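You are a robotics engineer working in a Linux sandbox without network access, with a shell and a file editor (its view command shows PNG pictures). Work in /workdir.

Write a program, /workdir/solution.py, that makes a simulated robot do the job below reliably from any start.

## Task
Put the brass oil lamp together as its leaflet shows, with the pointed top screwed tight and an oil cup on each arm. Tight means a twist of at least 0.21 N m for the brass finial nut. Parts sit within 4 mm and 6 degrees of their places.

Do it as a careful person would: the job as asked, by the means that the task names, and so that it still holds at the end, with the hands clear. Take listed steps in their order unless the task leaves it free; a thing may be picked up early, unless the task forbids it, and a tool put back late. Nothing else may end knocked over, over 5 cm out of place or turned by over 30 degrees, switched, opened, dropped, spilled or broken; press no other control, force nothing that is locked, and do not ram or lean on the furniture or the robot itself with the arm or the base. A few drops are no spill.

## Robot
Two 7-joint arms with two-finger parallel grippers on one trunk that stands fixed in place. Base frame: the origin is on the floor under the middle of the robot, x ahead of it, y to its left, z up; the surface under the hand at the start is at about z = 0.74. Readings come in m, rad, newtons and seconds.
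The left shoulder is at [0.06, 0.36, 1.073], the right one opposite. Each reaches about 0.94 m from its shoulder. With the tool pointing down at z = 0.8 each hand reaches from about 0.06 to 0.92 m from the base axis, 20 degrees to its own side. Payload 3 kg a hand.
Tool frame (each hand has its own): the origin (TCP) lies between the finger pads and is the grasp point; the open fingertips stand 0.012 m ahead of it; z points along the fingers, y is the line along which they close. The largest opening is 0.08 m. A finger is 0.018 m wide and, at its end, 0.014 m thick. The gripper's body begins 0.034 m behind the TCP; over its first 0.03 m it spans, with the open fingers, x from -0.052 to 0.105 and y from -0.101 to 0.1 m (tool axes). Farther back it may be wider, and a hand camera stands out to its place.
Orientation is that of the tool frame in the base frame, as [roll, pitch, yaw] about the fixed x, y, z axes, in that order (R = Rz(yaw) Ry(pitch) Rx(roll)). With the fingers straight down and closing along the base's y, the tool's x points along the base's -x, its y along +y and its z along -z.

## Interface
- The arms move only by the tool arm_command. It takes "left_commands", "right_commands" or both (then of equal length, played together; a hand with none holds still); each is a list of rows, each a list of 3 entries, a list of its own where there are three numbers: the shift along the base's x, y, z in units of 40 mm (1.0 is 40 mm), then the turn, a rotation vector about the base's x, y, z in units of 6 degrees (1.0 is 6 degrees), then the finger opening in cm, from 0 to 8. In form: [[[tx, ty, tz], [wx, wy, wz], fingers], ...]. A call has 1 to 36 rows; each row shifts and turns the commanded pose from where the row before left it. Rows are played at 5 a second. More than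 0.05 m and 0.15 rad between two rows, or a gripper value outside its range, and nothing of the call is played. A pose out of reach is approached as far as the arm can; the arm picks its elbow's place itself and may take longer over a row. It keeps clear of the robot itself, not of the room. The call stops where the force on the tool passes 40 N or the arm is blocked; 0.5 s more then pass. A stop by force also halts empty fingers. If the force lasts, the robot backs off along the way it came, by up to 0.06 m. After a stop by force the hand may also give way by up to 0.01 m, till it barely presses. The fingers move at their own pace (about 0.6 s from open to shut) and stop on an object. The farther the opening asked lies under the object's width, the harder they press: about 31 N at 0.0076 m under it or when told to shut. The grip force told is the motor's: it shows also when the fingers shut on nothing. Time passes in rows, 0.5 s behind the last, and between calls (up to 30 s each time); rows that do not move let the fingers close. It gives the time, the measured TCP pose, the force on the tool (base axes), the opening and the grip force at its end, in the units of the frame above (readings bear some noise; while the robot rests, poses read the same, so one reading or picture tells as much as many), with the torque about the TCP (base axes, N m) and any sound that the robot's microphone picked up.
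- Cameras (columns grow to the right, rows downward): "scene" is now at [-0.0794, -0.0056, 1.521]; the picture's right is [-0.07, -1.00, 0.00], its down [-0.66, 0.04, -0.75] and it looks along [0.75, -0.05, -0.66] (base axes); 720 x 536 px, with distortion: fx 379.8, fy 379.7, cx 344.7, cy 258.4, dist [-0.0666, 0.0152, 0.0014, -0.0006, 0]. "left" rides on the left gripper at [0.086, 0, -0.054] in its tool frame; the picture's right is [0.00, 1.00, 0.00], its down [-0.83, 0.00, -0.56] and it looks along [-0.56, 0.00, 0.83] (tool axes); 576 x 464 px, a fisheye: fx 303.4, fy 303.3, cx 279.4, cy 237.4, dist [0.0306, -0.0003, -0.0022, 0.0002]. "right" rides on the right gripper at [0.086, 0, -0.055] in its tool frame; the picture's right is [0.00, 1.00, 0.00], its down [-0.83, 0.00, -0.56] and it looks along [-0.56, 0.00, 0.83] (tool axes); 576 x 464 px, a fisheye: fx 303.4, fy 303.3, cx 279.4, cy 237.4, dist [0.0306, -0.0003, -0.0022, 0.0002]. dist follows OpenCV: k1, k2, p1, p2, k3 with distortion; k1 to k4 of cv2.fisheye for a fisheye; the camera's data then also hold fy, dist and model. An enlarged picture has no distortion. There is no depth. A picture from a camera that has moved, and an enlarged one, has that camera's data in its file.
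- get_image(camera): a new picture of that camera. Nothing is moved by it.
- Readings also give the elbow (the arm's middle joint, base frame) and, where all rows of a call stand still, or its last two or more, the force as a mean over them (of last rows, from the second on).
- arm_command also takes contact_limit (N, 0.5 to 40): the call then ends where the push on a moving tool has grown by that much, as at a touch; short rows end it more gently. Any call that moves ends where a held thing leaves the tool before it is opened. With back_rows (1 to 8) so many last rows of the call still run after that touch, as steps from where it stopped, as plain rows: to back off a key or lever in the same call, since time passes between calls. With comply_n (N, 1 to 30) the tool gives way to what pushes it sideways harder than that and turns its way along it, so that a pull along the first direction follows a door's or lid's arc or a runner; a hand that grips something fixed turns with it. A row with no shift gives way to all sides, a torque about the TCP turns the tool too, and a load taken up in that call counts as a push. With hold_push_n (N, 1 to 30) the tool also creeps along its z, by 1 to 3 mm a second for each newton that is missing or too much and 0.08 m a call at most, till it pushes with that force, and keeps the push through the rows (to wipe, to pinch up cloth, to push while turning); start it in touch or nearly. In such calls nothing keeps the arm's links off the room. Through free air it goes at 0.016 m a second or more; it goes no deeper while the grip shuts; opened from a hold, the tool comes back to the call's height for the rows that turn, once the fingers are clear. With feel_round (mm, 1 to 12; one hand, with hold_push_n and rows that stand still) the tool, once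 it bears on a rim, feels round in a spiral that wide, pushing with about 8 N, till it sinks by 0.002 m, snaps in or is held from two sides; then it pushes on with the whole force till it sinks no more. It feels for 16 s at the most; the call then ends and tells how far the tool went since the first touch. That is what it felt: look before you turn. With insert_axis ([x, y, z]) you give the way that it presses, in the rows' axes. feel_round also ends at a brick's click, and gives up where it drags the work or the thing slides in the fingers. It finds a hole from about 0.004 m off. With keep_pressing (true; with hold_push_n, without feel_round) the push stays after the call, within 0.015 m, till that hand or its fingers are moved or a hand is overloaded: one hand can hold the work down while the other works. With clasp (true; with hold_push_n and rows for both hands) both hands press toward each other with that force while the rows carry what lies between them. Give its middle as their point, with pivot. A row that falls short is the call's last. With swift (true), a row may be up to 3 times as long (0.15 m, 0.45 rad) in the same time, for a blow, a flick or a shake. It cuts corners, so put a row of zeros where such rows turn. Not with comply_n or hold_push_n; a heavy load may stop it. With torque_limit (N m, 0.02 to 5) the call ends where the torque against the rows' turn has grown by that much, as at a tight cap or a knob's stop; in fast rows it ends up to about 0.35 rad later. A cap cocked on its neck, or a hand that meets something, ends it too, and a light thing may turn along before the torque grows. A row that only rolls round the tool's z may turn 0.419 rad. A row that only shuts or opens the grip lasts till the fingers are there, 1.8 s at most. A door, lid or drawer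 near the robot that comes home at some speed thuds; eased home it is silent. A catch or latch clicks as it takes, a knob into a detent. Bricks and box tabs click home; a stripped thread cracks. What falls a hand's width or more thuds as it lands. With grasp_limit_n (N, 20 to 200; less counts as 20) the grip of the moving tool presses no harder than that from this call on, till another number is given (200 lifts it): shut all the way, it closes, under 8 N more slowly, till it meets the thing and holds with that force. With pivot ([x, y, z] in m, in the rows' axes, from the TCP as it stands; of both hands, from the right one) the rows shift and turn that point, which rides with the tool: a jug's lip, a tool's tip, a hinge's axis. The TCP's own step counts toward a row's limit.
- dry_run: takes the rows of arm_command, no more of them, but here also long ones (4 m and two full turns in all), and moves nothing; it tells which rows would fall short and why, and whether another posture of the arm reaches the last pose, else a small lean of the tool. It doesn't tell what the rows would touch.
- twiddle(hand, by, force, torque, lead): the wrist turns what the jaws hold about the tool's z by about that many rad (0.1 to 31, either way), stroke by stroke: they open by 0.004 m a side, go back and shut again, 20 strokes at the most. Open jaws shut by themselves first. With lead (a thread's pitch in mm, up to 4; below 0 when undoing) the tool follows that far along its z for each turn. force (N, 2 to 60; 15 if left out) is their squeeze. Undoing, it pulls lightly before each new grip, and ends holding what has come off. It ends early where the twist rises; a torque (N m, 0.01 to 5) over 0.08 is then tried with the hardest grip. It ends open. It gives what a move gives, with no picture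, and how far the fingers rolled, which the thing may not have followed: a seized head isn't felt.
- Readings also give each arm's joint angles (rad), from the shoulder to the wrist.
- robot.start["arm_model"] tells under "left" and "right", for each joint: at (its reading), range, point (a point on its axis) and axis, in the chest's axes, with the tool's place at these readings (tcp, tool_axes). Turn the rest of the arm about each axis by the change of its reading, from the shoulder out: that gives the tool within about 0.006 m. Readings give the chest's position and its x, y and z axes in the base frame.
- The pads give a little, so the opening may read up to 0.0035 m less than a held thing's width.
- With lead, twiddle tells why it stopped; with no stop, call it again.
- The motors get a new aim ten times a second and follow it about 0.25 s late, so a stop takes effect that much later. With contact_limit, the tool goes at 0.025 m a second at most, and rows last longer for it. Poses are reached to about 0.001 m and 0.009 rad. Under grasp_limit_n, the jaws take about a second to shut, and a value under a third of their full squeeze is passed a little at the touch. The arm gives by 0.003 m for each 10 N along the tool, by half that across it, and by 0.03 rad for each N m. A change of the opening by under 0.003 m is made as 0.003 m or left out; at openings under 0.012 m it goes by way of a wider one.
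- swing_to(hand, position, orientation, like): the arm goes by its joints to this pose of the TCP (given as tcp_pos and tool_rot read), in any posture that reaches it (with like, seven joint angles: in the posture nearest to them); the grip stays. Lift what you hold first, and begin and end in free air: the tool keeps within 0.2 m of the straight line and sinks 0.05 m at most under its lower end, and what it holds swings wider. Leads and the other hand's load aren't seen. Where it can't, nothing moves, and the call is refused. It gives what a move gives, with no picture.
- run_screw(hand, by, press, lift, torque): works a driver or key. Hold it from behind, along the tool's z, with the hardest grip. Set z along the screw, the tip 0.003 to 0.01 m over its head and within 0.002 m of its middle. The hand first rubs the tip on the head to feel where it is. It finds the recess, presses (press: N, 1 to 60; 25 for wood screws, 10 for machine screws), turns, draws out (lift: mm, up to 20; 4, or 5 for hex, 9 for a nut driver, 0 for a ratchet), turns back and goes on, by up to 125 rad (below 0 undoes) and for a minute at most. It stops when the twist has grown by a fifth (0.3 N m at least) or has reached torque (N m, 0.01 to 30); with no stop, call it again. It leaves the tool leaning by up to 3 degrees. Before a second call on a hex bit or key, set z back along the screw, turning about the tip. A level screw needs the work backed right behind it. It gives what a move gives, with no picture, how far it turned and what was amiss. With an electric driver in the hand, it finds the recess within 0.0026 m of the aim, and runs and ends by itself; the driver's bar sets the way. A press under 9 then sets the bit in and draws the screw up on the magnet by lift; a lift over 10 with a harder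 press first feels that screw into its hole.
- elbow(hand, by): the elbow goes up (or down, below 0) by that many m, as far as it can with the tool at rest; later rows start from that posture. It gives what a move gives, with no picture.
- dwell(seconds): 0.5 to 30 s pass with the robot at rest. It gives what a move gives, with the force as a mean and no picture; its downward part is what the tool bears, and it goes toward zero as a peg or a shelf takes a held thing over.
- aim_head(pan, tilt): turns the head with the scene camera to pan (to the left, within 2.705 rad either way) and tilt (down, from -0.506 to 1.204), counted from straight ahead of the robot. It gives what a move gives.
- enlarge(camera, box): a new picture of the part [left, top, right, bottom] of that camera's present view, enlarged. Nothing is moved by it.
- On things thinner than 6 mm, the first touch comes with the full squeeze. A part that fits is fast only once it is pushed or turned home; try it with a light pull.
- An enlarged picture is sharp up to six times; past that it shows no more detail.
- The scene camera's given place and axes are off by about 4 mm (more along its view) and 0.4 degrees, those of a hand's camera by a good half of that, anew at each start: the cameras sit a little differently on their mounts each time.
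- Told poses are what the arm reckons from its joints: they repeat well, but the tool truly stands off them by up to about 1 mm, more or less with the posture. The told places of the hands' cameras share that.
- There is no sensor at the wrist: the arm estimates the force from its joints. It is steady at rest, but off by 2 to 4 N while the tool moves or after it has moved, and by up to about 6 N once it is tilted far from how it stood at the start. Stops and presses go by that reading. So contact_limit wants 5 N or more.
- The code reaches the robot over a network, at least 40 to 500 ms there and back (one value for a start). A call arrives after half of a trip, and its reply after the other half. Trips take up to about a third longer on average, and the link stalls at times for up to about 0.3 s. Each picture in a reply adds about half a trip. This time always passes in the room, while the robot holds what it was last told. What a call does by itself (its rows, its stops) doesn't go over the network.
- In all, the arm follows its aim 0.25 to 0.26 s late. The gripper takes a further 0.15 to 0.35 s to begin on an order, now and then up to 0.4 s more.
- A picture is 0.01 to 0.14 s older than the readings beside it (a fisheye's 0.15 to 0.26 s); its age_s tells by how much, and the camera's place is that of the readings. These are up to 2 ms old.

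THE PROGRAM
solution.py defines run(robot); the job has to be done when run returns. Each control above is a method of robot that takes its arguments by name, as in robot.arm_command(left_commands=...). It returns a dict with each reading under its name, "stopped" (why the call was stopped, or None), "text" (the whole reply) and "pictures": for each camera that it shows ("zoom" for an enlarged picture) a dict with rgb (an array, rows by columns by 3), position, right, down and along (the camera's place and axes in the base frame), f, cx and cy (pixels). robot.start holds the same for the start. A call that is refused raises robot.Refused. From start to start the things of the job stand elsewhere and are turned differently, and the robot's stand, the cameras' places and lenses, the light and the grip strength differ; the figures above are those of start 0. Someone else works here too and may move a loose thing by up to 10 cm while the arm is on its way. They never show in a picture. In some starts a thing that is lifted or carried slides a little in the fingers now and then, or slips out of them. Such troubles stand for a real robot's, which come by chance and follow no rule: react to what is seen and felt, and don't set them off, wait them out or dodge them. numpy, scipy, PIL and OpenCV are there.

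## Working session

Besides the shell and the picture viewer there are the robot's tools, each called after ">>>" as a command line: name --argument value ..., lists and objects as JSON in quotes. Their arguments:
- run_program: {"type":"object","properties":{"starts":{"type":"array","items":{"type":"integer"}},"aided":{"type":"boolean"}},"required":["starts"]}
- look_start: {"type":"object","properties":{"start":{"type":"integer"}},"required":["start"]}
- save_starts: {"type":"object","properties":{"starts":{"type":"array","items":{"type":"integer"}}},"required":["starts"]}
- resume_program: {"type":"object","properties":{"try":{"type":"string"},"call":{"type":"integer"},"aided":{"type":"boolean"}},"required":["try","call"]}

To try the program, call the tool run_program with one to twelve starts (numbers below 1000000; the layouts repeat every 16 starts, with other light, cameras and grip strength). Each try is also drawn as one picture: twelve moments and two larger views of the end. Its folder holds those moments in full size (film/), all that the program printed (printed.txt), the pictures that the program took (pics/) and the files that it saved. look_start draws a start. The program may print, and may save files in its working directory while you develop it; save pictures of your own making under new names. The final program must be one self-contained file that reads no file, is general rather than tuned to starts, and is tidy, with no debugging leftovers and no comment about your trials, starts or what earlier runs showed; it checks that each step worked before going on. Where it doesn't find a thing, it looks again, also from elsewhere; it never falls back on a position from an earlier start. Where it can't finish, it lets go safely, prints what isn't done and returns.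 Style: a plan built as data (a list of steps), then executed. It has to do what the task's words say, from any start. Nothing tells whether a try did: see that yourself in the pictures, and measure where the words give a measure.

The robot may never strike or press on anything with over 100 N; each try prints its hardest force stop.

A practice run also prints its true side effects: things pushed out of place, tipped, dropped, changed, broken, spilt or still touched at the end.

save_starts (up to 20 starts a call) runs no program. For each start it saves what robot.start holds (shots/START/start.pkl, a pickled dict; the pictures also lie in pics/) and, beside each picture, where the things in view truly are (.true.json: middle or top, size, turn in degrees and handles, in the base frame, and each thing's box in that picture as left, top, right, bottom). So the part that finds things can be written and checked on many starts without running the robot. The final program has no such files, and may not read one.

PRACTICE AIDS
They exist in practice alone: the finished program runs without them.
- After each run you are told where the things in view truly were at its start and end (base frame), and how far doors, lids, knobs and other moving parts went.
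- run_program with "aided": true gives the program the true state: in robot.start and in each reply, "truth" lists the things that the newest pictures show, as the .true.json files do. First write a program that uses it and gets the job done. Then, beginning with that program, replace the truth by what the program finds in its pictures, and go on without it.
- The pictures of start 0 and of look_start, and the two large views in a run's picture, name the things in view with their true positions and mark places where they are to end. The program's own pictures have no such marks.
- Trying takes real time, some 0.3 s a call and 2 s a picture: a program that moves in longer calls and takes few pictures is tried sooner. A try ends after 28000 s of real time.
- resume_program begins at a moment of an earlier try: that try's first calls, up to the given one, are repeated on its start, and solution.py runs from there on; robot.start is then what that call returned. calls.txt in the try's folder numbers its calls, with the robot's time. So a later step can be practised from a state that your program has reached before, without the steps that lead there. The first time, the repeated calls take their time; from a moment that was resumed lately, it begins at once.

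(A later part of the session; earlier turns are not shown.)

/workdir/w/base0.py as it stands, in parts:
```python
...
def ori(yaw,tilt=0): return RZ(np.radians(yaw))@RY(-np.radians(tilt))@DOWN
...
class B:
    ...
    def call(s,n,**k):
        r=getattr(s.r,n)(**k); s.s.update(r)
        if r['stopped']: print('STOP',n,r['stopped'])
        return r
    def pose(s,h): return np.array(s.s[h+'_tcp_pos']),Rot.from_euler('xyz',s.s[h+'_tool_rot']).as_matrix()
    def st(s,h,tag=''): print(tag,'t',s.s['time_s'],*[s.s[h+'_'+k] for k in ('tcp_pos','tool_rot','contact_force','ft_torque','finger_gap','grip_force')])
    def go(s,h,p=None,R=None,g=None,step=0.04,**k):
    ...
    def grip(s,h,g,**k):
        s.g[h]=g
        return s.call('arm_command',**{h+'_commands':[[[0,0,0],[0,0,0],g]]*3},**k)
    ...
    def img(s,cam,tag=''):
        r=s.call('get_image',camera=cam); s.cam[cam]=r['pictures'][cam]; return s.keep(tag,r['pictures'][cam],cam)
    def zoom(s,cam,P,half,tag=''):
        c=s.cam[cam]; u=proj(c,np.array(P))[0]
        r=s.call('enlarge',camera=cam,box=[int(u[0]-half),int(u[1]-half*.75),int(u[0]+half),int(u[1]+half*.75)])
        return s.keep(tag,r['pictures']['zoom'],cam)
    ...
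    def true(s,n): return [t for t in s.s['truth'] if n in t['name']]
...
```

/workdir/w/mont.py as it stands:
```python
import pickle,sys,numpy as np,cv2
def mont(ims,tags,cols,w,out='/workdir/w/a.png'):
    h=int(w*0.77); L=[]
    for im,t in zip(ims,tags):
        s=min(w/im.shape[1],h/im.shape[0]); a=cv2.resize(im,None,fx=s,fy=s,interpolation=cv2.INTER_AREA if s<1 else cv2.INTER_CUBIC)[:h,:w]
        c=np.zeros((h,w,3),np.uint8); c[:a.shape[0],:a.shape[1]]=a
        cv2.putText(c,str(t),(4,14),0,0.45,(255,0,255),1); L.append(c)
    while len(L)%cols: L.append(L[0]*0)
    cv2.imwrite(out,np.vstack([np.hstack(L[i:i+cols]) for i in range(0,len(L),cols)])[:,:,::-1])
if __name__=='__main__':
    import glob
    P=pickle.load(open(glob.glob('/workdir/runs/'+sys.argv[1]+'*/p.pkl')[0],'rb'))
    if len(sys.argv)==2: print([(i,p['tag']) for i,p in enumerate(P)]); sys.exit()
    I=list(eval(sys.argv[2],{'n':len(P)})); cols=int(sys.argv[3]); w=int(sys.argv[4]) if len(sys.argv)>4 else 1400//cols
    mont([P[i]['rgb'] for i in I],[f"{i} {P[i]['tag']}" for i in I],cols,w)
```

View /workdir/w/a.png

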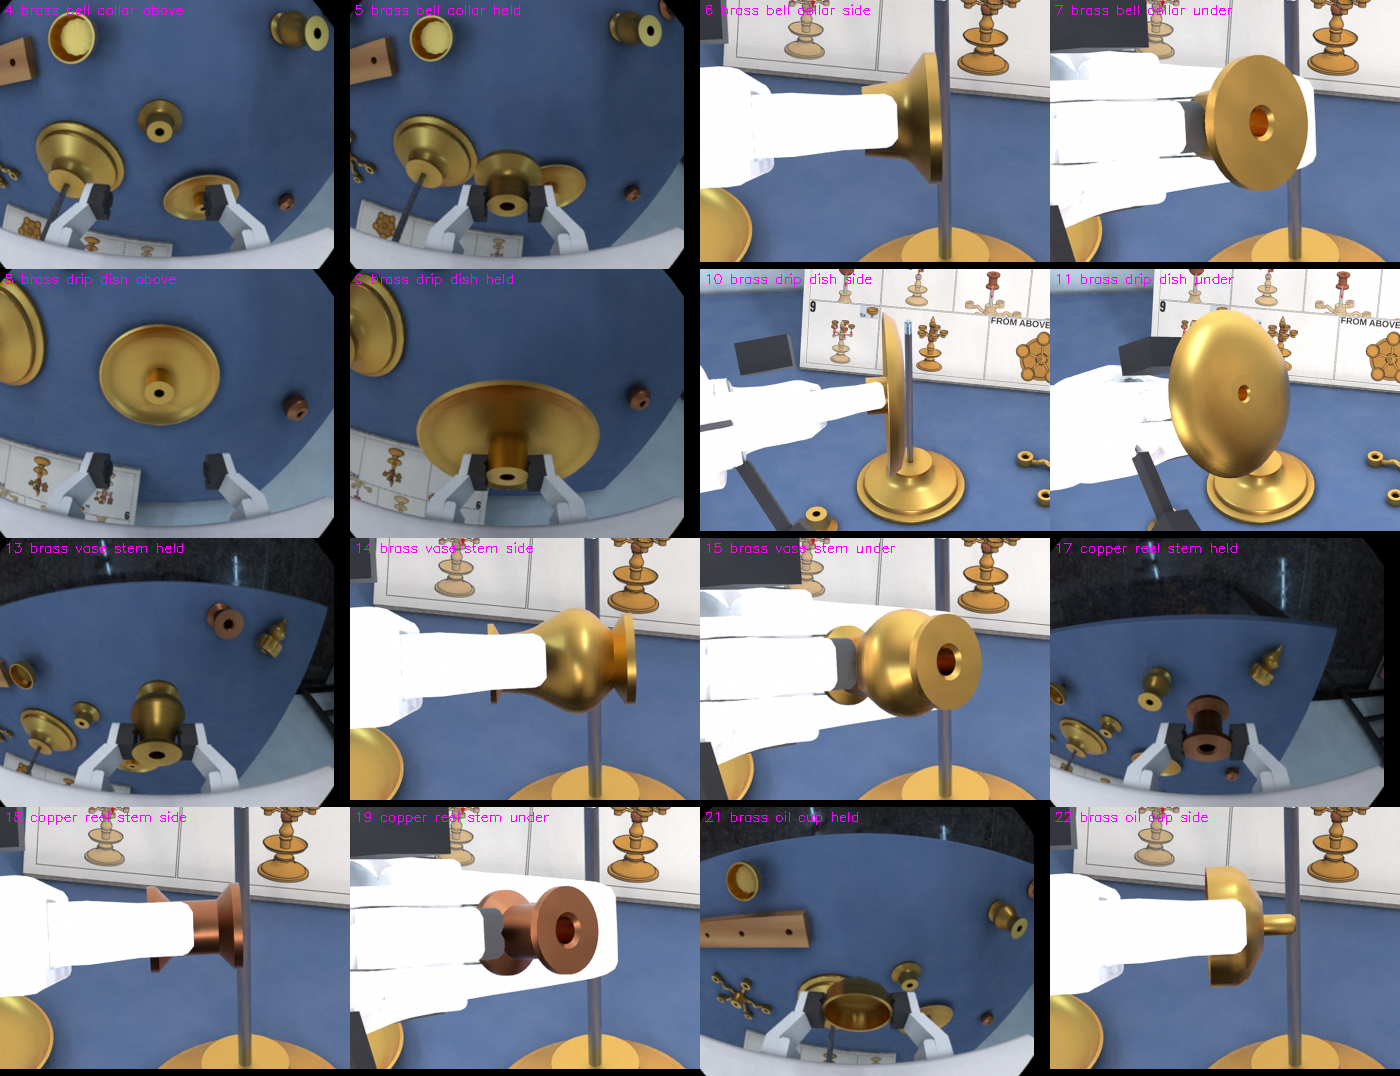

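```bash
cd /workdir; cat > w/e2.py <<'E'
def az(h,p): return np.degrees(np.arctan2(p[1]-(0.36 if h=='left' else -0.36),p[0]-0.06))
def J(b,h): print('   q',b.s[h+'_joint angles'],b.s[h+'_elbow'])
def snd(r):
    for l in r['text'].split('\n'):
        if not l.startswith(('left','right','chest','head','time')): print('   TXT',l)
def tcp(c,R): return np.array(c)-0.003*R[:,2]
def main(b):
    T={t['name']:t for t in b.s['truth'][::-1]}
    h='right'
    F=np.array(T['brass lamp foot']['centre']); F[2]=0.955
    R=ori(az(h,F),10)
    b.go(h,F+[0,0,0.08],R,g=4); b.go(h,tcp(F,R)+[0,0,0.05],R); b.go(h,tcp(F,R),R,step=0.01); b.st(h,'at rod'); J(b,h)
    b.grip(h,0); b.st(h,'grip'); print(b.call('dwell',seconds=1)['right_mean force'])
    b.go(h,tcp(F,R)+[0,0,0.01],R,step=0.003); b.st(h,'lift'); print(b.call('dwell',seconds=1)['right_mean force'])
    F[0]-=0.07
    b.go(h,tcp(F,R)+[0,0,0.01],R,step=0.01);b.go(h,tcp(F,R),R,step=0.003); b.grip(h,4); b.go(h,F+[0,0,0.1]); b.go(h,[0.5,-0.4,1.05],ori(0)); J(b,h)
    b.img('scene'); print(b.true('foot')); F=np.array(b.true('foot')[0]['centre']); F[2]=0
    z0=0.784
    for n,h,gz,ht,th,piv in [('brass bell collar','left',0.026,0.026,12,1),('brass drip dish','left',0.022,0.026,24,1),('brass vase stem','left',0.049,0.05,12,1),('copper ball bead','left',0.014,0.026,12,1),('five-armed brass bracket','right',0.025,0.024,0,0),('copper reel stem','left',0.03,0.032,12,0)]:
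        c=np.array(T[n]['centre']); c[2]=0.74+gz
        R=ori(az(h,c),th); p=tcp(c,R)
        b.go(h,[p[0]-0.03,p[1],1.05],R,g=5.5)
        if 'collar' in n: R=ori(az(h,c)-30,th); p=tcp(c,R); b.go(h,[p[0],p[1],1.05],R)
        b.go(h,p+[0,0,0.05],R); b.go(h,p+[0,0,0.04],R); b.go(h,p,R,step=0.01); b.st(h,n); J(b,h)
        b.grip(h,0,grasp_limit_n=20); b.st(h,'gripped')
        b.go(h,[p[0]-0.01,p[1],1.0+gz],R)
        y=az(h,F); R=ori(y,th)
        b.go(h,tcp(F+[0,0,1.0+gz],R),R); b.go(h,tcp(F+[0,0,0.984+gz],R),R); b.st(h,'over'); J(b,h); b.img(h,n)
        r=b.go(h,tcp(F+[0,0,0.955 if 'reel' not in n else z0+gz],R),R,step=0.004,contact_limit=8); b.st(h,'on'); snd(r)
        if r['stopped']: b.zoom('scene',F+[0,0,0.95],60); return
        if piv:
            R=ori(y,56); b.go(h,tcp(F+[0,0,0.955],R),R); b.st(h,'pivoted'); J(b,h); b.zoom('scene',F+[0,0,0.88],90,'piv'); print(b.true(n),b.true('foot'))
            R=ori(y,54); b.go(h,tcp(F+[0,0,0.955],R),R)
            r=b.go(h,tcp(F+[0,0,z0+gz+0.003],R),R,step=0.005,contact_limit=15); b.st(h,'low'); J(b,h); snd(r)
            b.zoom('scene',F+[-0.05,0,0.85],100,'low'); print(b.true(n),b.true('foot'))
        snd(b.grip(h,5.5))
        p=b.pose(h)[0]-R[:,2]*0.06
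        b.go(h,p); b.go(h,[p[0],p[1],1.05]); z0+=ht
        if h=='right': b.go(h,[0.5,-0.4,1.05],ori(0))
        if 'bead' in n or 'reel' in n: b.go(h,[0.5,0.35,1.05],ori(0))
    b.zoom('scene',F+[0,0,0.88],70,'done'); print(b.s['truth'])
E
cat w/base0.py w/e2.py > solution.py
```

```text
(no output)
```

>>> run_program --starts '[4]' --aided true

```text
start 4: the program ran to its end; ended at 67 s after 43 calls; force stops 1, the hardest at 46 N; side effects: lamp dish is still touched; picture: runs/005_start4/film.png
truly, at the start (base frame, m): brass lamp foot middle [0.8, -0.068, 0.859], turned -87.0 degrees; brass bell collar middle [0.731, 0.056, 0.753], turned 44.0 degrees; brass drip dish middle [0.87, 0.108, 0.753], turned 31.0 degrees; brass vase stem middle [0.781, 0.267, 0.765], turned 104.0 degrees; copper ball bead middle [0.571, -0.036, 0.753], turned 160.0 degrees; five-armed brass bracket middle [0.763, -0.312, 0.752], turned -121.0 degrees; copper reel stem middle [0.565, 0.287, 0.756], turned -60.0 degrees; brass oil cup middle [0.588, 0.094, 0.755], turned 10.0 degrees; brass oil cup middle [0.611, -0.168, 0.758], turned -179.0 degrees; brass oil cup middle [0.541, -0.191, 0.755], turned -179.0 degrees; brass oil cup middle [0.558, -0.449, 0.755], turned -170.0 degrees; brass oil cup middle [0.712, -0.458, 0.755], turned -84.0 degrees; brass finial nut middle [0.713, 0.235, 0.752], turned 111.0 degrees; drilled cup rail middle [0.611, -0.24, 0.747], turned -89.0 degrees
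truly, at the end (base frame, m): brass lamp foot middle [0.779, -0.154, 0.859], turned -88.0 degrees; brass bell collar middle [0.73, -0.061, 0.753], turned 32.0 degrees; brass drip dish middle [0.779, -0.152, 0.989], turned 15.0 degrees; brass vase stem middle [0.781, 0.267, 0.765], turned 104.0 degrees; copper ball bead middle [0.571, -0.036, 0.753], turned 160.0 degrees; five-armed brass bracket middle [0.763, -0.312, 0.752], turned -121.0 degrees; copper reel stem middle [0.565, 0.287, 0.756], turned -60.0 degrees; brass oil cup middle [0.588, 0.094, 0.755], turned 10.0 degrees; brass oil cup middle [0.611, -0.168, 0.758], turned -179.0 degrees; brass oil cup middle [0.541, -0.191, 0.755], turned -179.0 degrees; brass oil cup middle [0.558, -0.449, 0.755], turned -170.0 degrees; brass oil cup middle [0.712, -0.458, 0.755], turned -84.0 degrees; brass finial nut middle [0.713, 0.235, 0.752], turned 111.0 degrees; drilled cup rail middle [0.611, -0.24, 0.747], turned -89.0 degrees; oil lamp leaflet middle [1.055, -0.233, 0.873], turned -82.0 degrees
 5 (left hand): the held thing left the tool; the commanded pose is now the measured one
pivoted t 42.1 [0.7712, -0.1324, 0.98] [3.131, 0.726, 2.487] [0.2, -0.2, 0.5] [-0.1, -0.03, 0.16] 0.0033 0.0
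   q [0.552, 0.866, 0.072, 1.278, -0.047, 0.274, -0.033] [0.3069, 0.2011, 1.2151]
[{'name': 'brass bell collar', 'centre': [0.73, -0.061, 0.753], 'size': [0.046, 0.046, 0.026], 'yaw': 32.0, 'tilt': 0, 'foot_top_z': [0.74, 0.766]}] [{'name': 'brass lamp foot', 'centre': [0.779, -0.153, 0.859], 'size': [0.132, 0.132, 0.238], 'yaw': -88.0, 'tilt': 0, 'foot_top_z': [0.74, 0.978]}]
STOP arm_command stopped in row 3 (left hand): the force on the tool passed its limit at 46 N (the readings are from after the stop); the commanded pose is now the measured one
low t 44.5 [0.7768, -0.1452, 0.9841] [-3.112, 1.006, 2.553] [-3.5, 3.0, 3.4] [-0.26, -0.18, -0.1] 0.0004 0.0
   q [0.59, 0.935, 0.026, 1.306, -0.047, -0.105, 0.038] [0.3109, 0.1892, 1.1941]
   TXT stops so far: 1, the hardest at 46 N
   TXT stopped in row 3 (left hand): the force on the tool passed its limit at 46 N (the readings are from after the stop); the commanded pose is now the measured one
[{'name': 'brass bell collar', 'centre': [0.73, -0.061, 0.753], 'size': [0.046, 0.046, 0.026], 'yaw': 32.0, 'tilt': 0, 'foot_top_z': [0.74, 0.766]}] [{'name': 'brass lamp foot', 'centre': [0.783, -0.157, 0.862], 'size': [0.132, 0.132, 0.238], 'yaw': -88.0, 'tilt': 2, 'foot_top_z': [0.739, 0.984]}]
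   TXT stops so far: 1, the hardest at 46 N
brass drip dish t 56.9 [0.8693, 0.1086, 0.7644] [3.142, 0.419, 2.836] [-0.2, 2.1, 1.0] [-0.41, -0.11, 0.11] 0.0548 0.1
   q [0.297, 1.286, 0.007, 0.932, -0.005, 0.506, -0.003] [0.3721, 0.2641, 1.083]
gripped t 59.9 [0.8691, 0.1082, 0.7642] [-3.142, 0.419, 2.838] [0.7, 1.2, 0.7] [-0.25, -0.03, 0.06] 0.0257 20.4
over t 65.1 [0.7762, -0.1492, 1.0095] [-3.14, 0.422, 2.526] [0.2, 0.2, -1.7] [-0.16, -0.08, 0.06] 0.0257 20.2
   q [0.597, 1.216, 0.08, 0.422, -0.08, 1.082, 0.014] [0.3247, 0.1721, 1.1061]
STOP arm_command stopped in row 5 (left hand): the force on the tool changed by as much as was asked; the commanded pose now lies on the row's line, as far along as the tool got
on t 67.0 [0.7768, -0.1508, 0.9992] [-3.136, 0.424, 2.524] [-0.4, 1.1, -2.0] [-0.32, -0.1, -0.18] 0.0257 19.7
   TXT stops so far: 1, the hardest at 46 N
   TXT stopped in row 5 (left hand): the force on the tool changed by as much as was asked; the commanded pose now lies on the row's line, as far along as the tool got
```

```bash
cd /workdir; head -22 runs/005_start4/printed.txt | cut -c1-250; python3 w/mont.py 005 'range(n)' 3
```

```text
at rod t 4.7 [0.7994, -0.0681, 0.9578] [3.142, 0.178, -2.766] [-0.9, -1.5, 1.9] [0.01, -0.07, 0.16] 0.04 0.0
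   q [0.291, 0.826, 0.129, 1.169, -0.113, 0.976, 0.051] [0.3329, -0.267, 1.2267]
grip t 6.5 [0.7994, -0.0681, 0.9578] [3.136, 0.169, -2.766] [0.2, -1.0, 1.4] [-0.07, 0.04, 0.21] 0.0 19.9
[0.18, -0.88, 1.43]
lift t 9.6 [0.8001, -0.0682, 0.968] [-3.141, 0.178, -2.767] [-0.8, -0.5, -2.2] [0.0, -0.06, 0.01] 0.0 19.6
[-0.76, -0.51, -2.06]
   q [-0.014, -0.3, -0.073, 2.45, -0.028, 0.988, -0.07] [0.045, -0.3661, 1.399]
[{'name': 'brass lamp foot', 'centre': [0.778, -0.151, 0.859], 'size': [0.132, 0.132, 0.238], 'yaw': -88.0, 'tilt': 0, 'foot_top_z': [0.74, 0.978]}]
brass bell collar t 30.8 [0.731, 0.0567, 0.7699] [-3.141, 0.209, 2.19] [-0.7, 1.8, 1.3] [-0.22, -0.1, 0.02] 0.055 0.0
   q [0.208, 0.946, 0.239, 1.511, -0.143, 0.531, -0.501] [0.3531, 0.2781, 1.1928]
gripped t 33.2 [0.7312, 0.0569, 0.7706] [3.14, 0.209, 2.19] [-1.2, 1.8, 3.5] [-0.22, -0.15, -0.02] 0.0244 19.4
over t 38.9 [0.7611, -0.0934, 1.0266] [-3.138, 0.211, 2.44] [-0.8, 1.9, -1.0] [-0.19, -0.14, -0.01] 0.0242 19.8
   q [0.52, 1.141, 0.183, 0.44, -0.141, 1.358, -0.108] [0.331, 0.1881, 1.1309]
on t 40.3 [0.7608, -0.096, 1.0238] [-3.138, 0.213, 2.44] [-0.2, 1.2, -0.8] [-0.17, -0.09, 0.03] 0.0242 19.8
STOP arm_command stopped in row 5 (left hand): the held thing left the tool; the commanded pose is now the measured one
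pivoted t 42.1 [0.7712, -0.1324, 0.98] [3.131, 0.726, 2.487] [0.2, -0.2, 0.5] [-0.1, -0.03, 0.16] 0.0033 0.0
   q [0.552, 0.866, 0.072, 1.278, -0.047, 0.274, -0.033] [0.3069, 0.2011, 1.2151]
[{'name': 'brass bell collar', 'centre': [0.73, -0.061, 0.753], 'size': [0.046, 0.046, 0.026], 'yaw': 32.0, 'tilt': 0, 'foot_top_z': [0.74, 0.766]}] [{'name': 'brass lamp foot', 'centre': [0.779, -0.153, 0.859], 'size': [0.132, 0.132, 0.238], 'yaw': 
STOP arm_command stopped in row 3 (left hand): the force on the tool passed its limit at 46 N (the readings are from after the stop); the commanded pose is now the measured one
low t 44.5 [0.7768, -0.1452, 0.9841] [-3.112, 1.006, 2.553] [-3.5, 3.0, 3.4] [-0.26, -0.18, -0.1] 0.0004 0.0
   q [0.59, 0.935, 0.026, 1.306, -0.047, -0.105, 0.038] [0.3109, 0.1892, 1.1941]
   TXT stops so far: 1, the hardest at 46 N
```

View /workdir/w/a.png

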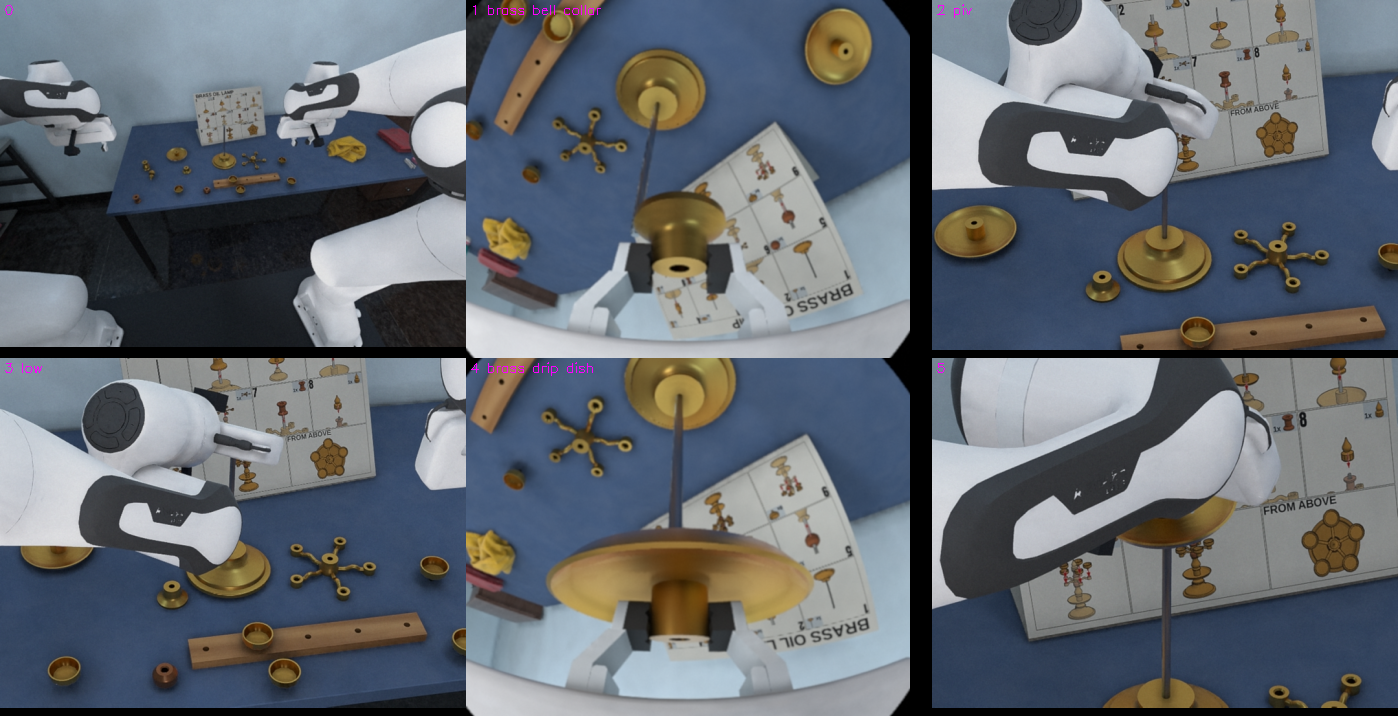

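```bash
cd /workdir; python3 - <<'E'
s=open('w/e2.py').read()
s=s.replace("b.go(h,F+[0,0,0.08],R,g=4); b.go(h,tcp(F,R)+[0,0,0.05],R);","b.go(h,F+[0,0,0.08],R,g=4); b.go(h,tcp(F,R)+[0,0,0.05],R); b.img(h); F[:2]=b.true('foot')[0]['centre'][:2]; print(F); b.go(h,tcp(F,R)+[0,0,0.05],R);")
s=s.replace("F[0]-=0.07","F[1]-=0.06")
s=s.replace("b.go(h,p+[0,0,0.05],R); b.go(h,p+[0,0,0.04],R);","b.go(h,p+[0,0,0.06],R); b.img(h); c[:2]=b.true(n)[0]['centre'][:2]; p=tcp(c,R); b.go(h,p+[0,0,0.05],R);")
s=s.replace("ori(az(h,c)-30,th)","ori(az(h,c),th)")
open('w/e2.py','w').write(s)
E
cat w/base0.py w/e2.py > solution.py
```

```text
(no output)
```

>>> run_program --starts '[12]' --aided true

```text
start 12: the program ran to its end; ended at 65 s after 47 calls; force stops 0; side effects: lamp dish is still touched; picture: runs/006_start12/film.png
truly, at the start (base frame, m): brass lamp foot middle [0.735, -0.005, 0.859], turned 179.0 degrees; brass bell collar middle [0.591, 0.066, 0.753], turned -140.0 degrees; brass drip dish middle [0.819, 0.167, 0.753], turned 89.0 degrees; brass vase stem middle [0.623, 0.162, 0.765], turned -149.0 degrees; copper ball bead middle [0.868, 0.274, 0.753], turned 55.0 degrees; five-armed brass bracket middle [0.757, -0.261, 0.752], turned -34.0 degrees; copper reel stem middle [0.729, 0.211, 0.756], turned 88.0 degrees; brass oil cup middle [0.712, 0.108, 0.755], turned 96.0 degrees; brass oil cup middle [0.542, -0.264, 0.755], turned 167.0 degrees; brass oil cup middle [0.553, -0.2, 0.755], turned -175.0 degrees; brass oil cup middle [0.616, -0.24, 0.758], turned 180.0 degrees; brass oil cup middle [0.846, -0.067, 0.755], turned -8.0 degrees; brass finial nut middle [0.551, 0.226, 0.752], turned -169.0 degrees; drilled cup rail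 middle [0.617, -0.168, 0.747], turned -90.0 degrees
truly, at the end (base frame, m): brass lamp foot middle [0.736, -0.065, 0.859], turned 179.0 degrees; brass bell collar middle [0.735, -0.065, 0.795], turned -25.0 degrees; brass drip dish middle [0.739, -0.068, 0.99], turned 80.0 degrees; brass vase stem middle [0.623, 0.162, 0.765], turned -149.0 degrees; copper ball bead middle [0.868, 0.274, 0.753], turned 55.0 degrees; five-armed brass bracket middle [0.757, -0.261, 0.752], turned -34.0 degrees; copper reel stem middle [0.729, 0.211, 0.756], turned 88.0 degrees; brass oil cup middle [0.712, 0.108, 0.755], turned 96.0 degrees; brass oil cup middle [0.542, -0.264, 0.755], turned 167.0 degrees; brass oil cup middle [0.553, -0.2, 0.755], turned -175.0 degrees; brass oil cup middle [0.616, -0.24, 0.758], turned 180.0 degrees; brass oil cup middle [0.846, -0.067, 0.755], turned -8.0 degrees; brass finial nut middle [0.551, 0.226, 0.752], turned -169.0 degrees; drilled cup rail middle [0.617, -0.168, 0.747], turned -90.0 degrees; oil lamp leaflet middle [1.005, -0.124, 0.873], turned -89.0 degrees
40.4 [0.7341, -0.0649, 0.9587] [3.14, 0.204, 2.578] [1.0, 2.5, 2.7] [0.02, -0.09, 0.09] 0.0239 17.8
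STOP arm_command stopped in row 6 (left hand): the held thing left the tool; the commanded pose is now the measured one
pivoted t 42.3 [0.7329, -0.0635, 0.9564] [-3.135, 0.979, 2.583] [0.9, 0.4, 2.2] [0.17, 0.12, 0.01] 0.008 7.7
   q [0.632, 0.745, -0.152, 1.73, -0.3, -0.325, 0.351] [0.2879, 0.208, 1.2501]
[{'name': 'brass bell collar', 'centre': [0.735, -0.065, 0.795], 'size': [0.046, 0.046, 0.026], 'yaw': -24.0, 'tilt': 0, 'foot_top_z': [0.782, 0.808]}] [{'name': 'brass lamp foot', 'centre': [0.735, -0.065, 0.859], 'size': [0.132, 0.132, 0.238], 'yaw': -180.0, 'tilt': 0, 'foot_top_z': [0.74, 0.978]}]
STOP arm_command stopped in row 4 (left hand): the force on the tool changed by as much as was asked; the commanded pose now lies on the row's line, as far along as the tool got
low t 44.6 [0.7329, -0.0634, 0.9511] [-3.142, 0.941, 2.578] [-0.5, 4.5, -1.2] [-0.08, 0.18, -0.16] 0.008 17.3
   q [0.609, 0.74, -0.122, 1.723, -0.318, -0.274, 0.346] [0.2899, 0.212, 1.2512]
   TXT stopped in row 4 (left hand): the force on the tool changed by as much as was asked; the commanded pose now lies on the row's line, as far along as the tool got
[{'name': 'brass bell collar', 'centre': [0.735, -0.065, 0.795], 'size': [0.046, 0.046, 0.026], 'yaw': -24.0, 'tilt': 0, 'foot_top_z': [0.782, 0.808]}] [{'name': 'brass lamp foot', 'centre': [0.735, -0.065, 0.859], 'size': [0.132, 0.132, 0.238], 'yaw': 180.0, 'tilt': 0, 'foot_top_z': [0.74, 0.978]}]
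brass drip dish t 56.2 [0.8389, 0.1116, 0.764] [-3.136, 0.419, 2.892] [-0.9, 0.4, 1.7] [-0.05, -0.01, 0.09] 0.0547 0.0
   q [0.229, 1.148, 0.103, 1.201, -0.243, 0.384, 0.208] [0.372, 0.2789, 1.127]
gripped t 58.8 [0.839, 0.1115, 0.7642] [-3.138, 0.419, 2.89] [-1.1, 1.0, 1.0] [-0.06, 0.04, 0.13] 0.0251 18.5
over t 63.4 [0.7338, -0.0646, 1.0094] [3.141, 0.417, 2.58] [-0.5, 1.6, -1.9] [-0.16, 0.01, 0.01] 0.0239 18.7
   q [0.344, 0.665, 0.281, 1.422, -0.262, 0.667, 0.143] [0.2949, 0.252, 1.2729]
STOP arm_command stopped in row 3 (left hand): the force on the tool changed by as much as was asked; the commanded pose now lies on the row's line, as far along as the tool got
on t 64.7 [0.7344, -0.0647, 1.0075] [-3.141, 0.416, 2.581] [-0.8, 1.0, -2.5] [-0.13, 0.02, 0.25] 0.0239 19.5
   TXT stopped in row 3 (left hand): the force on the tool changed by as much as was asked; the commanded pose now lies on the row's line, as far along as the tool got
```

```bash
cd /workdir; head -17 runs/006_start12/printed.txt | cut -c1-200; python3 w/mont.py 006 'range(3,n)' 3 400
```

```text
[ 0.735 -0.005  0.955]
at rod t 5.4 [0.7347, -0.0059, 0.9576] [3.14, 0.175, -2.66] [-0.5, 1.5, 0.0] [-0.22, 0.01, 0.09] 0.0399 0.1
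   q [0.354, 0.698, 0.171, 1.396, -0.138, 0.885, 0.072] [0.3041, -0.255, 1.2628]
grip t 7.0 [0.734, -0.0054, 0.9576] [-3.141, 0.175, -2.658] [-0.9, 2.9, 0.1] [-0.22, 0.11, 0.09] 0.008 32.1
[-1.07, 2.85, 0.08]
lift t 9.9 [0.7352, -0.0066, 0.9621] [3.14, 0.173, -2.66] [-0.4, 0.9, -14.6] [-0.28, -0.04, -0.06] 0.008 32.3
[-0.13, 1.12, -14.83]
   q [-0.042, -0.29, -0.045, 2.443, -0.014, 0.986, -0.082] [0.0491, -0.3629, 1.3989]
[{'name': 'brass lamp foot', 'centre': [0.735, -0.065, 0.859], 'size': [0.132, 0.132, 0.238], 'yaw': -180.0, 'tilt': 0, 'foot_top_z': [0.74, 0.978]}]
brass bell collar t 29.2 [0.5906, 0.0666, 0.7684] [-3.14, 0.211, 2.635] [0.8, -1.9, 1.4] [0.18, 0.22, 0.27] 0.0551 0.1
   q [0.375, 0.648, 0.099, 2.105, -0.253, 0.187, 0.187] [0.2949, 0.2578, 1.275]
gripped t 31.6 [0.5905, 0.0666, 0.7683] [-3.14, 0.211, 2.635] [1.1, -1.7, 1.4] [0.16, 0.24, 0.28] 0.0251 17.9
over t 36.7 [0.7353, -0.0639, 1.014] [3.14, 0.211, 2.583] [-2.6, 0.4, -0.8] [-0.06, -0.15, 0.09] 0.0243 18.3
   q [0.41, 0.775, 0.236, 1.136, -0.194, 1.038, 0.087] [0.308, 0.231, 1.242]
on t 40.4 [0.7341, -0.0649, 0.9587] [3.14, 0.204, 2.578] [1.0, 2.5, 2.7] [0.02, -0.09, 0.09] 0.0239 17.8
STOP arm_command stopped in row 6 (left hand): the held thing left the tool; the commanded pose is now the measured one
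pivoted t 42.3 [0.7329, -0.0635, 0.9564] [-3.135, 0.979, 2.583] [0.9, 0.4, 2.2] [0.17, 0.12, 0.01] 0.008 7.7
```

View /workdir/w/a.png

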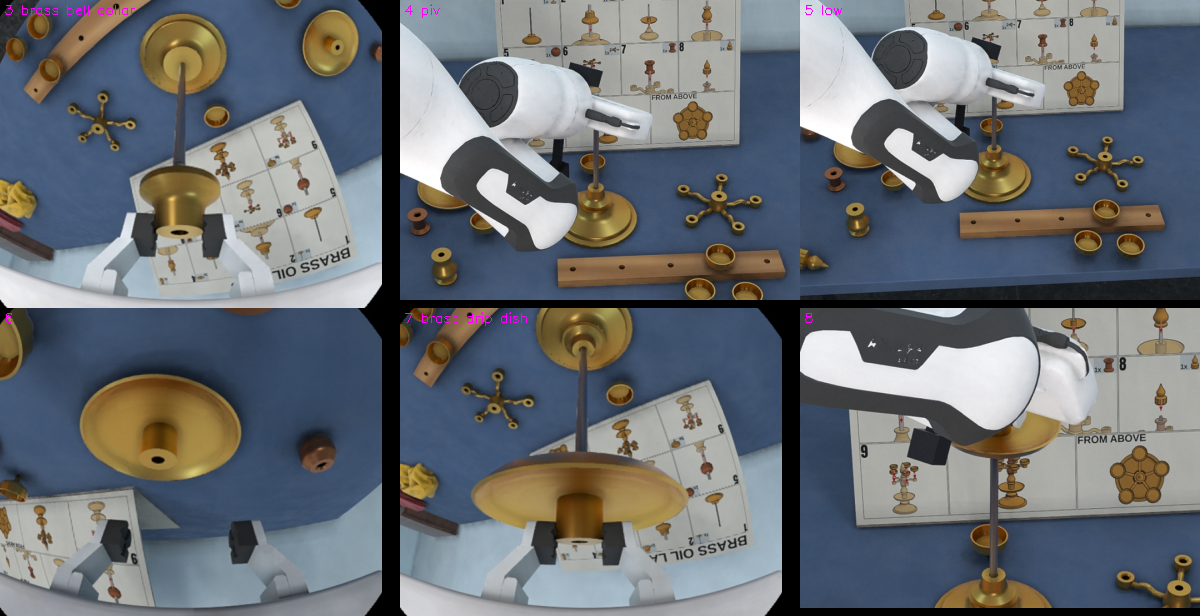

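```bash
cd /workdir; python3 - <<'E'
s=open('w/e2.py').read()
head=s[:s.index('def main')]
open('w/h.py','w').write(head+'''
def rel(b,h,n,tag):
    t=b.true(n)
    if not t: print(tag,'unseen'); return
    p,R=b.pose(h); t=min(t,key=lambda t:np.linalg.norm(t['centre']-p))
    print('  ',tag,b.s['time_s'],(R.T@(t['centre']-p)*1000).round(1),'tilt',t['tilt'],'yaw',t['yaw'],b.s[h+'_finger_gap'],b.s[h+'_grip_force'],b.s[h+'_contact_force'],b.s[h+'_ft_torque'])
''')
E
cat > w/e3.py <<'E'
def main(b):
    T={t['name']:t for t in b.s['truth'][::-1]}
    b.go('right',[0.5,-0.4,1.05],ori(0))
    z0=0.782
    for n,h,gz,ht,th,piv in [('brass bell collar','left',0.023,0.026,12,1),('brass drip dish','left',0.018,0.026,24,1),('brass vase stem','left',0.047,0.05,12,1),('copper ball bead','left',0.013,0.026,12,1),('five-armed brass bracket','right',0.023,0.024,0,0),('copper reel stem','left',0.027,0.032,12,0)]:
        c=np.array(T[n]['centre']); c[2]=0.74+gz
        R=ori(az(h,c),th); p=tcp(c,R)
        b.go(h,[p[0]-0.03,p[1],1.05],R,g=5.5)
        b.go(h,p+[0,0,0.06],R); b.img(h); c[:2]=b.true(n)[0]['centre'][:2]; p=tcp(c,R); b.go(h,p+[0,0,0.05],R); b.go(h,p,R,step=0.01); b.st(h,n)
        b.grip(h,0); rel(b,h,n,'grip')
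        b.go(h,p+[0,0,0.02],R); rel(b,h,n,'lift')
        b.go(h,[p[0]-0.01,p[1],1.0+gz],R); rel(b,h,n,'up')
        b.img('scene'); F=np.array(b.true('foot')[0]['centre']); F[2]=0
        y=az(h,F); R=ori(y,th)
        b.go(h,tcp(F+[0,0,1.0+gz],R),R); b.img(h,n); rel(b,h,n,'over')
        off=b.pose(h)[0]-(np.array(b.true(n)[0]['centre'])-[0,0,ht/2])
        b.go(h,F+[0,0,0.984]+off,R); rel(b,h,n,'near')
        p=F+off; p[2]=0.956 if 'reel' not in n else z0+off[2]
        r=b.go(h,p,R,step=0.004,contact_limit=8); rel(b,h,n,'on')
        if r['stopped']: b.zoom('scene',F+[0,0,0.95],60); return
        if piv:
            c=np.array(b.true(n)[0]['centre']); c[:2]=F[:2]; c[2]+=-ht/2+{'brass bell collar':0.018,'brass vase stem':0.049}.get(n,gz)
            loc=R.T@(c-p)
            for t in (28,42,56,54):
                R=ori(y,t); r=b.go(h,c-R@loc,R); rel(b,h,n,'piv%d'%t); snd(r)
            b.img(h,'piv')
            if b.s[h+'_finger_gap']>0.015:
                p=c-R@loc; p[2]-=b.true(n)[0]['foot_top_z'][0]-z0-0.004
                r=b.go(h,p,R,step=0.005,contact_limit=15); rel(b,h,n,'low'); J(b,h); snd(r)
                b.zoom('scene',F+[-0.05,0,0.85],100,'low'); print([t['centre'] for t in b.true(n)+b.true('foot')])
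        snd(b.grip(h,5.5))
        p=b.pose(h)[0]-R[:,2]*0.06
        b.go(h,p); b.go(h,[p[0],p[1],1.05]); z0+=ht
        if h=='right': b.go(h,[0.5,-0.4,1.05],ori(0))
        if 'bead' in n or 'reel' in n: b.go(h,[0.5,0.35,1.05],ori(0))
    b.zoom('scene',F+[0,0,0.88],70,'done')
E
cat w/base0.py w/h.py w/e3.py > solution.py
```

```text
(no output)
```

>>> run_program --starts '[12,0]' --aided true

```text
start 12: the program ran to its end; ended at 134 s after 106 calls; force stops 0; side effects: lamp wheel is still touched; picture: runs/007_start12/film.png
truly, at the start (base frame, m): brass lamp foot middle [0.735, -0.005, 0.859], turned 179.0 degrees; brass bell collar middle [0.591, 0.066, 0.753], turned -140.0 degrees; brass drip dish middle [0.819, 0.167, 0.753], turned 89.0 degrees; brass vase stem middle [0.623, 0.162, 0.765], turned -149.0 degrees; copper ball bead middle [0.868, 0.274, 0.753], turned 55.0 degrees; five-armed brass bracket middle [0.757, -0.261, 0.752], turned -34.0 degrees; copper reel stem middle [0.729, 0.211, 0.756], turned 88.0 degrees; brass oil cup middle [0.712, 0.108, 0.755], turned 96.0 degrees; brass oil cup middle [0.542, -0.264, 0.755], turned 167.0 degrees; brass oil cup middle [0.553, -0.2, 0.755], turned -175.0 degrees; brass oil cup middle [0.616, -0.24, 0.758], turned 180.0 degrees; brass oil cup middle [0.846, -0.067, 0.755], turned -8.0 degrees; brass finial nut middle [0.551, 0.226, 0.752], turned -169.0 degrees; drilled cup rail middle [0.617, -0.168, 0.747], turned -90.0 degrees
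truly, at the end (base frame, m): brass lamp foot middle [0.738, -0.008, 0.859], turned 178.0 degrees; brass bell collar middle [0.739, -0.009, 0.795], turned -23.0 degrees; brass drip dish middle [0.739, -0.009, 0.821], turned 83.0 degrees; brass vase stem middle [0.739, -0.009, 0.859], turned -133.0 degrees; copper ball bead middle [0.738, -0.009, 0.897], turned 39.0 degrees; five-armed brass bracket middle [0.739, -0.007, 0.99], turned -12.0 degrees; copper reel stem middle [0.729, 0.211, 0.756], turned 88.0 degrees; brass oil cup middle [0.712, 0.108, 0.755], turned 96.0 degrees; brass oil cup middle [0.542, -0.264, 0.755], turned 167.0 degrees; brass oil cup middle [0.553, -0.2, 0.755], turned -175.0 degrees; brass oil cup middle [0.616, -0.24, 0.758], turned 180.0 degrees; brass oil cup middle [0.846, -0.067, 0.755], turned -8.0 degrees; brass finial nut middle [0.551, 0.226, 0.752], turned -169.0 degrees; drilled cup rail middle [0.617, -0.168, 0.747], turned -90.0 degrees; oil lamp leaflet middle [1.005, -0.124, 0.873], turned -89.0 degrees
 [17.3 -0.4 17.8] tilt 2 yaw -141.0 0.0258 31.5 [-5.8, 5.1, -1.5] [-0.15, -0.17, -0.02]
   low 83.2 [18.2 -0.7 16.8] tilt 2 yaw -141.0 0.0258 31.7 [-1.5, 1.0, 1.4] [0.02, 0.12, 0.13]
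   q [0.742, 0.855, -0.403, 1.772, -0.45, -0.456, 0.639] [0.2939, 0.1891, 1.2229]
[[0.737, -0.007, 0.865], [0.737, -0.007, 0.859]]
copper ball bead t 94.0 [0.8676, 0.2737, 0.7565] [3.135, 0.21, 3.03] [-1.7, 1.7, 0.4] [-0.17, -0.12, 0.07] 0.0547 0.1
   grip 96.1 [1.2 0.  3. ] tilt 0 yaw 62.0 0.0312 32.2 [-2.0, 1.8, 0.1] [-0.15, -0.14, 0.09]
   lift 96.9 [ 0.8 -0.6  3. ] tilt 1 yaw 62.0 0.0312 31.8 [-1.9, 1.7, 0.5] [-0.13, -0.12, 0.12]
   up 98.6 [ 0.9 -0.   3.6] tilt 1 yaw 62.0 0.0312 32.0 [-1.1, -1.0, 0.2] [0.25, 0.04, 0.14]
   over 100.9 [0.5 0.3 4.4] tilt 5 yaw 39.0 0.0312 31.5 [-3.8, 1.5, 0.6] [-0.14, -0.1, 0.03]
   near 101.8 [1.1 0.3 4.4] tilt 5 yaw 39.0 0.0312 31.8 [0.3, 0.4, 1.1] [-0.11, 0.01, 0.08]
   on 104.8 [ 0.9 -0.3  4.7] tilt 4 yaw 39.0 0.0312 32.3 [2.4, 2.4, 2.3] [-0.06, -0.04, 0.06]
   piv28 105.9 [ 0.8 -0.2  5.4] tilt 4 yaw 39.0 0.0312 32.7 [1.6, 2.6, -0.8] [-0.02, 0.13, 0.17]
   piv42 107.0 [ 0.3 -0.2  6.2] tilt 4 yaw 39.0 0.0312 31.9 [-1.4, 4.3, 1.7] [0.17, 0.0, 0.07]
   piv56 108.1 [ 1.6 -0.1  7.5] tilt 3 yaw 39.0 0.0312 31.9 [-3.3, 8.4, -3.0] [-0.05, 0.08, -0.1]
   piv54 108.9 [ 1.3 -0.3  8.3] tilt 1 yaw 39.0 0.0312 31.9 [-2.8, 7.7, -2.7] [-0.07, 0.08, -0.07]
   low 111.6 [ 0.8 -0.3  8.1] tilt 1 yaw 39.0 0.0312 31.5 [-6.4, 6.6, 3.5] [0.1, 0.04, 0.29]
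   q [0.831, 0.85, -0.559, 1.747, -0.665, -0.464, 0.923] [0.2841, 0.1801, 1.229]
[[0.739, -0.009, 0.905], [0.738, -0.008, 0.859]]
five-armed brass bracket t 125.4 [0.7575, -0.2612, 0.7658] [3.134, 0.004, -3.0] [0.0, 0.7, -1.0] [-0.3, -0.04, -0.05] 0.0551 0.1
   grip 127.2 [ 0.6  4.5 13.5] tilt 0 yaw -34.0 0.0247 32.0 [-0.6, 0.7, -0.5] [-0.31, -0.16, -0.1]
   lift 127.9 [ 0.8  4.5 12.9] tilt 1 yaw -34.0 0.0247 31.8 [0.3, 1.1, -3.6] [-0.2, -0.04, -0.02]
   up 129.8 [ 1.  4. 13.] tilt 0 yaw -34.0 0.0247 32.2 [-1.1, 1.3, -4.0] [-0.22, -0.21, -0.06]
   over 131.9 [ 1.6  5.1 15.1] tilt 0 yaw -12.0 0.0247 31.6 [0.2, 0.9, -2.9] [-0.22, -0.11, -0.07]
   near 132.8 [ 0.8  4.7 14.6] tilt 0 yaw -12.0 0.0247 31.7 [-0.1, -0.9, -2.5] [-0.04, -0.09, 0.05]
STOP arm_command stopped in row 5 (right hand): the force on the tool changed by as much as was asked; the commanded pose now lies on the row's line, as far along as the tool got
   on 134.3 [ 0.9  5.2 14. ] tilt 0 yaw -12.0 0.0247 32.4 [0.7, 0.7, -2.0] [-0.16, 0.01, -0.01]

start 0: the program ran to its end; ended at 143 s after 106 calls; force stops 0; side effects: lamp wheel is still touched; picture: runs/007_start0/film.png
truly, at the start (base frame, m): brass lamp foot middle [0.765, -0.045, 0.859], turned 180.0 degrees; brass bell collar middle [0.699, 0.067, 0.753], turned 27.0 degrees; brass drip dish middle [0.831, 0.13, 0.753], turned -160.0 degrees; brass vase stem middle [0.592, 0.187, 0.765], turned -59.0 degrees; copper ball bead middle [0.86, 0.305, 0.753], turned -3.0 degrees; five-armed brass bracket middle [0.775, -0.241, 0.752], turned -25.0 degrees; copper reel stem middle [0.549, 0.253, 0.756], turned 105.0 degrees; brass oil cup middle [0.61, -0.003, 0.755], turned -160.0 degrees; brass oil cup middle [0.555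, -0.342, 0.755], turned 90.0 degrees; brass oil cup middle [0.549, -0.123, 0.755], turned 147.0 degrees; brass oil cup middle [0.616, -0.492, 0.755], turned -25.0 degrees; brass oil cup middle [0.729, -0.399, 0.755], turned 37.0 degrees; brass finial nut middle [0.562, 0.325, 0.752], turned 144.0 degrees; drilled cup rail middle [0.62, -0.231, 0.747], turned -90.0 degrees
truly, at the end (base frame, m): brass lamp foot middle [0.767, -0.045, 0.859], turned 180.0 degrees; brass drip dish middle [0.768, -0.045, 0.821], turned 173.0 degrees; brass vase stem middle [0.767, -0.045, 0.859], turned -52.0 degrees; copper ball bead middle [0.767, -0.046, 0.897], turned -25.0 degrees; five-armed brass bracket middle [0.767, -0.045, 0.99], turned -9.0 degrees; copper reel stem middle [0.549, 0.253, 0.756], turned 105.0 degrees; brass oil cup middle [0.61, -0.003, 0.755], turned -160.0 degrees; brass oil cup middle [0.555, -0.342, 0.755], turned 90.0 degrees; brass oil cup middle [0.549, -0.123, 0.755], turned 147.0 degrees; brass oil cup middle [0.616, -0.492, 0.755], turned -25.0 degrees; brass oil cup middle [0.729, -0.399, 0.755], turned 37.0 degrees; brass finial nut middle [0.562, 0.325, 0.752], turned 144.0 degrees; drilled cup rail middle [0.62, -0.231, 0.747], turned -90.0 degrees; oil lamp leaflet middle [1.064, -0.131, 0.873], turned -104.0 degrees
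7.5, 2.5, -3.7] [-0.05, -0.55, -0.26]
   low 87.5 [19.   0.1 17.7] tilt 1 yaw -52.0 0.0258 31.0 [-3.3, 2.4, -3.5] [0.06, -0.21, -0.21]
   q [0.632, 0.934, -0.258, 1.557, -0.503, -0.335, 0.62] [0.316, 0.199, 1.1969]
[[0.767, -0.045, 0.863], [0.767, -0.045, 0.859]]
copper ball bead t 99.4 [0.859, 0.3048, 0.755] [-3.138, 0.211, 3.074] [0.3, 1.2, -2.0] [-0.11, -0.02, -0.16] 0.0547 0.0
   grip 101.0 [-0.5 -0.1  2.2] tilt 0 yaw -3.0 0.0333 30.3 [0.4, 1.2, -1.7] [-0.1, -0.01, -0.06]
   lift 101.8 [-0.4 -0.8  1.9] tilt 0 yaw -3.0 0.0333 30.9 [-0.6, 0.6, -2.7] [-0.01, -0.14, -0.11]
   up 103.7 [-0.1 -0.3  2.1] tilt 0 yaw -3.0 0.0333 31.6 [0.3, 0.5, -2.4] [-0.09, -0.17, -0.26]
   over 106.3 [-0.5 -0.7  2.4] tilt 1 yaw -29.0 0.0333 30.8 [-0.6, 1.3, -1.9] [-0.02, -0.04, -0.19]
   near 107.3 [-0.5 -0.5  2.4] tilt 1 yaw -29.0 0.0333 30.6 [-0.2, 0.1, -1.8] [-0.04, -0.06, -0.18]
   on 110.4 [ 0.  -0.7  2. ] tilt 0 yaw -29.0 0.0333 30.4 [-0.5, 1.4, -1.2] [-0.02, -0.09, -0.13]
   piv28 111.6 [-0.5 -0.1  2.5] tilt 4 yaw -29.0 0.0333 30.8 [-1.7, 1.0, -3.2] [0.01, -0.13, -0.19]
   piv42 112.6 [-0.5 -0.2  2.7] tilt 4 yaw -28.0 0.0333 31.2 [-4.7, 1.0, -3.0] [0.07, -0.11, -0.14]
   piv56 113.8 [-0.5 -0.6  2.7] tilt 2 yaw -25.0 0.0333 31.1 [-4.1, 0.1, -3.2] [0.13, -0.32, -0.19]
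   piv54 114.6 [-0.6 -0.1  3.2] tilt 1 yaw -25.0 0.0333 30.4 [-6.9, -0.3, -3.9] [0.04, -0.34, -0.16]
   low 117.6 [-0.4 -0.3  3.2] tilt 1 yaw -24.0 0.0333 30.5 [-5.5, -0.7, -0.5] [0.16, -0.25, -0.02]
   q [0.649, 0.916, -0.318, 1.524, -0.707, -0.311, 0.848] [0.3131, 0.2, 1.2031]
[[0.768, -0.045, 0.902], [0.767, -0.045, 0.859]]
five-armed brass bracket t 133.7 [0.7751, -0.2415, 0.7664] [3.136, 0.003, -2.977] [-1.0, -1.9, -0.6] [0.25, -0.11, 0.27] 0.0551 0.0
   grip 135.3 [ 0.4  5.1 14.1] tilt 0 yaw -25.0 0.0241 31.0 [0.4, -1.8, -0.5] [0.09, 0.07, 0.23]
   lift 136.3 [-0.   4.7 13.7] tilt 0 yaw -25.0 0.0241 30.8 [-1.1, -0.7, -3.5] [0.12, -0.18, 0.08]
   up 138.3 [-0.4  5.  14.2] tilt 0 yaw -25.0 0.0241 30.6 [0.1, -0.7, -1.5] [0.25, -0.08, 0.07]
   over 140.3 [ 0.5  4.8 13.9] tilt 0 yaw -10.0 0.0241 31.0 [-1.3, -0.9, -2.5] [0.15, -0.21, 0.21]
   near 141.5 [ 0.4  4.9 14.1] tilt 0 yaw -10.0 0.0241 31.2 [-0.1, 0.2, -4.0] [-0.06, -0.07, 0.29]
STOP arm_command stopped in row 4 (right hand): the force on the tool changed by as much as was asked; the commanded pose now lies on the row's line, as far along as the tool got
   on 142.9 [ 0.4  5.3 13.9] tilt 0 yaw -9.0 0.0241 30.6 [-0.2, -0.3, -2.8] [0.01, -0.11, 0.33]
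```

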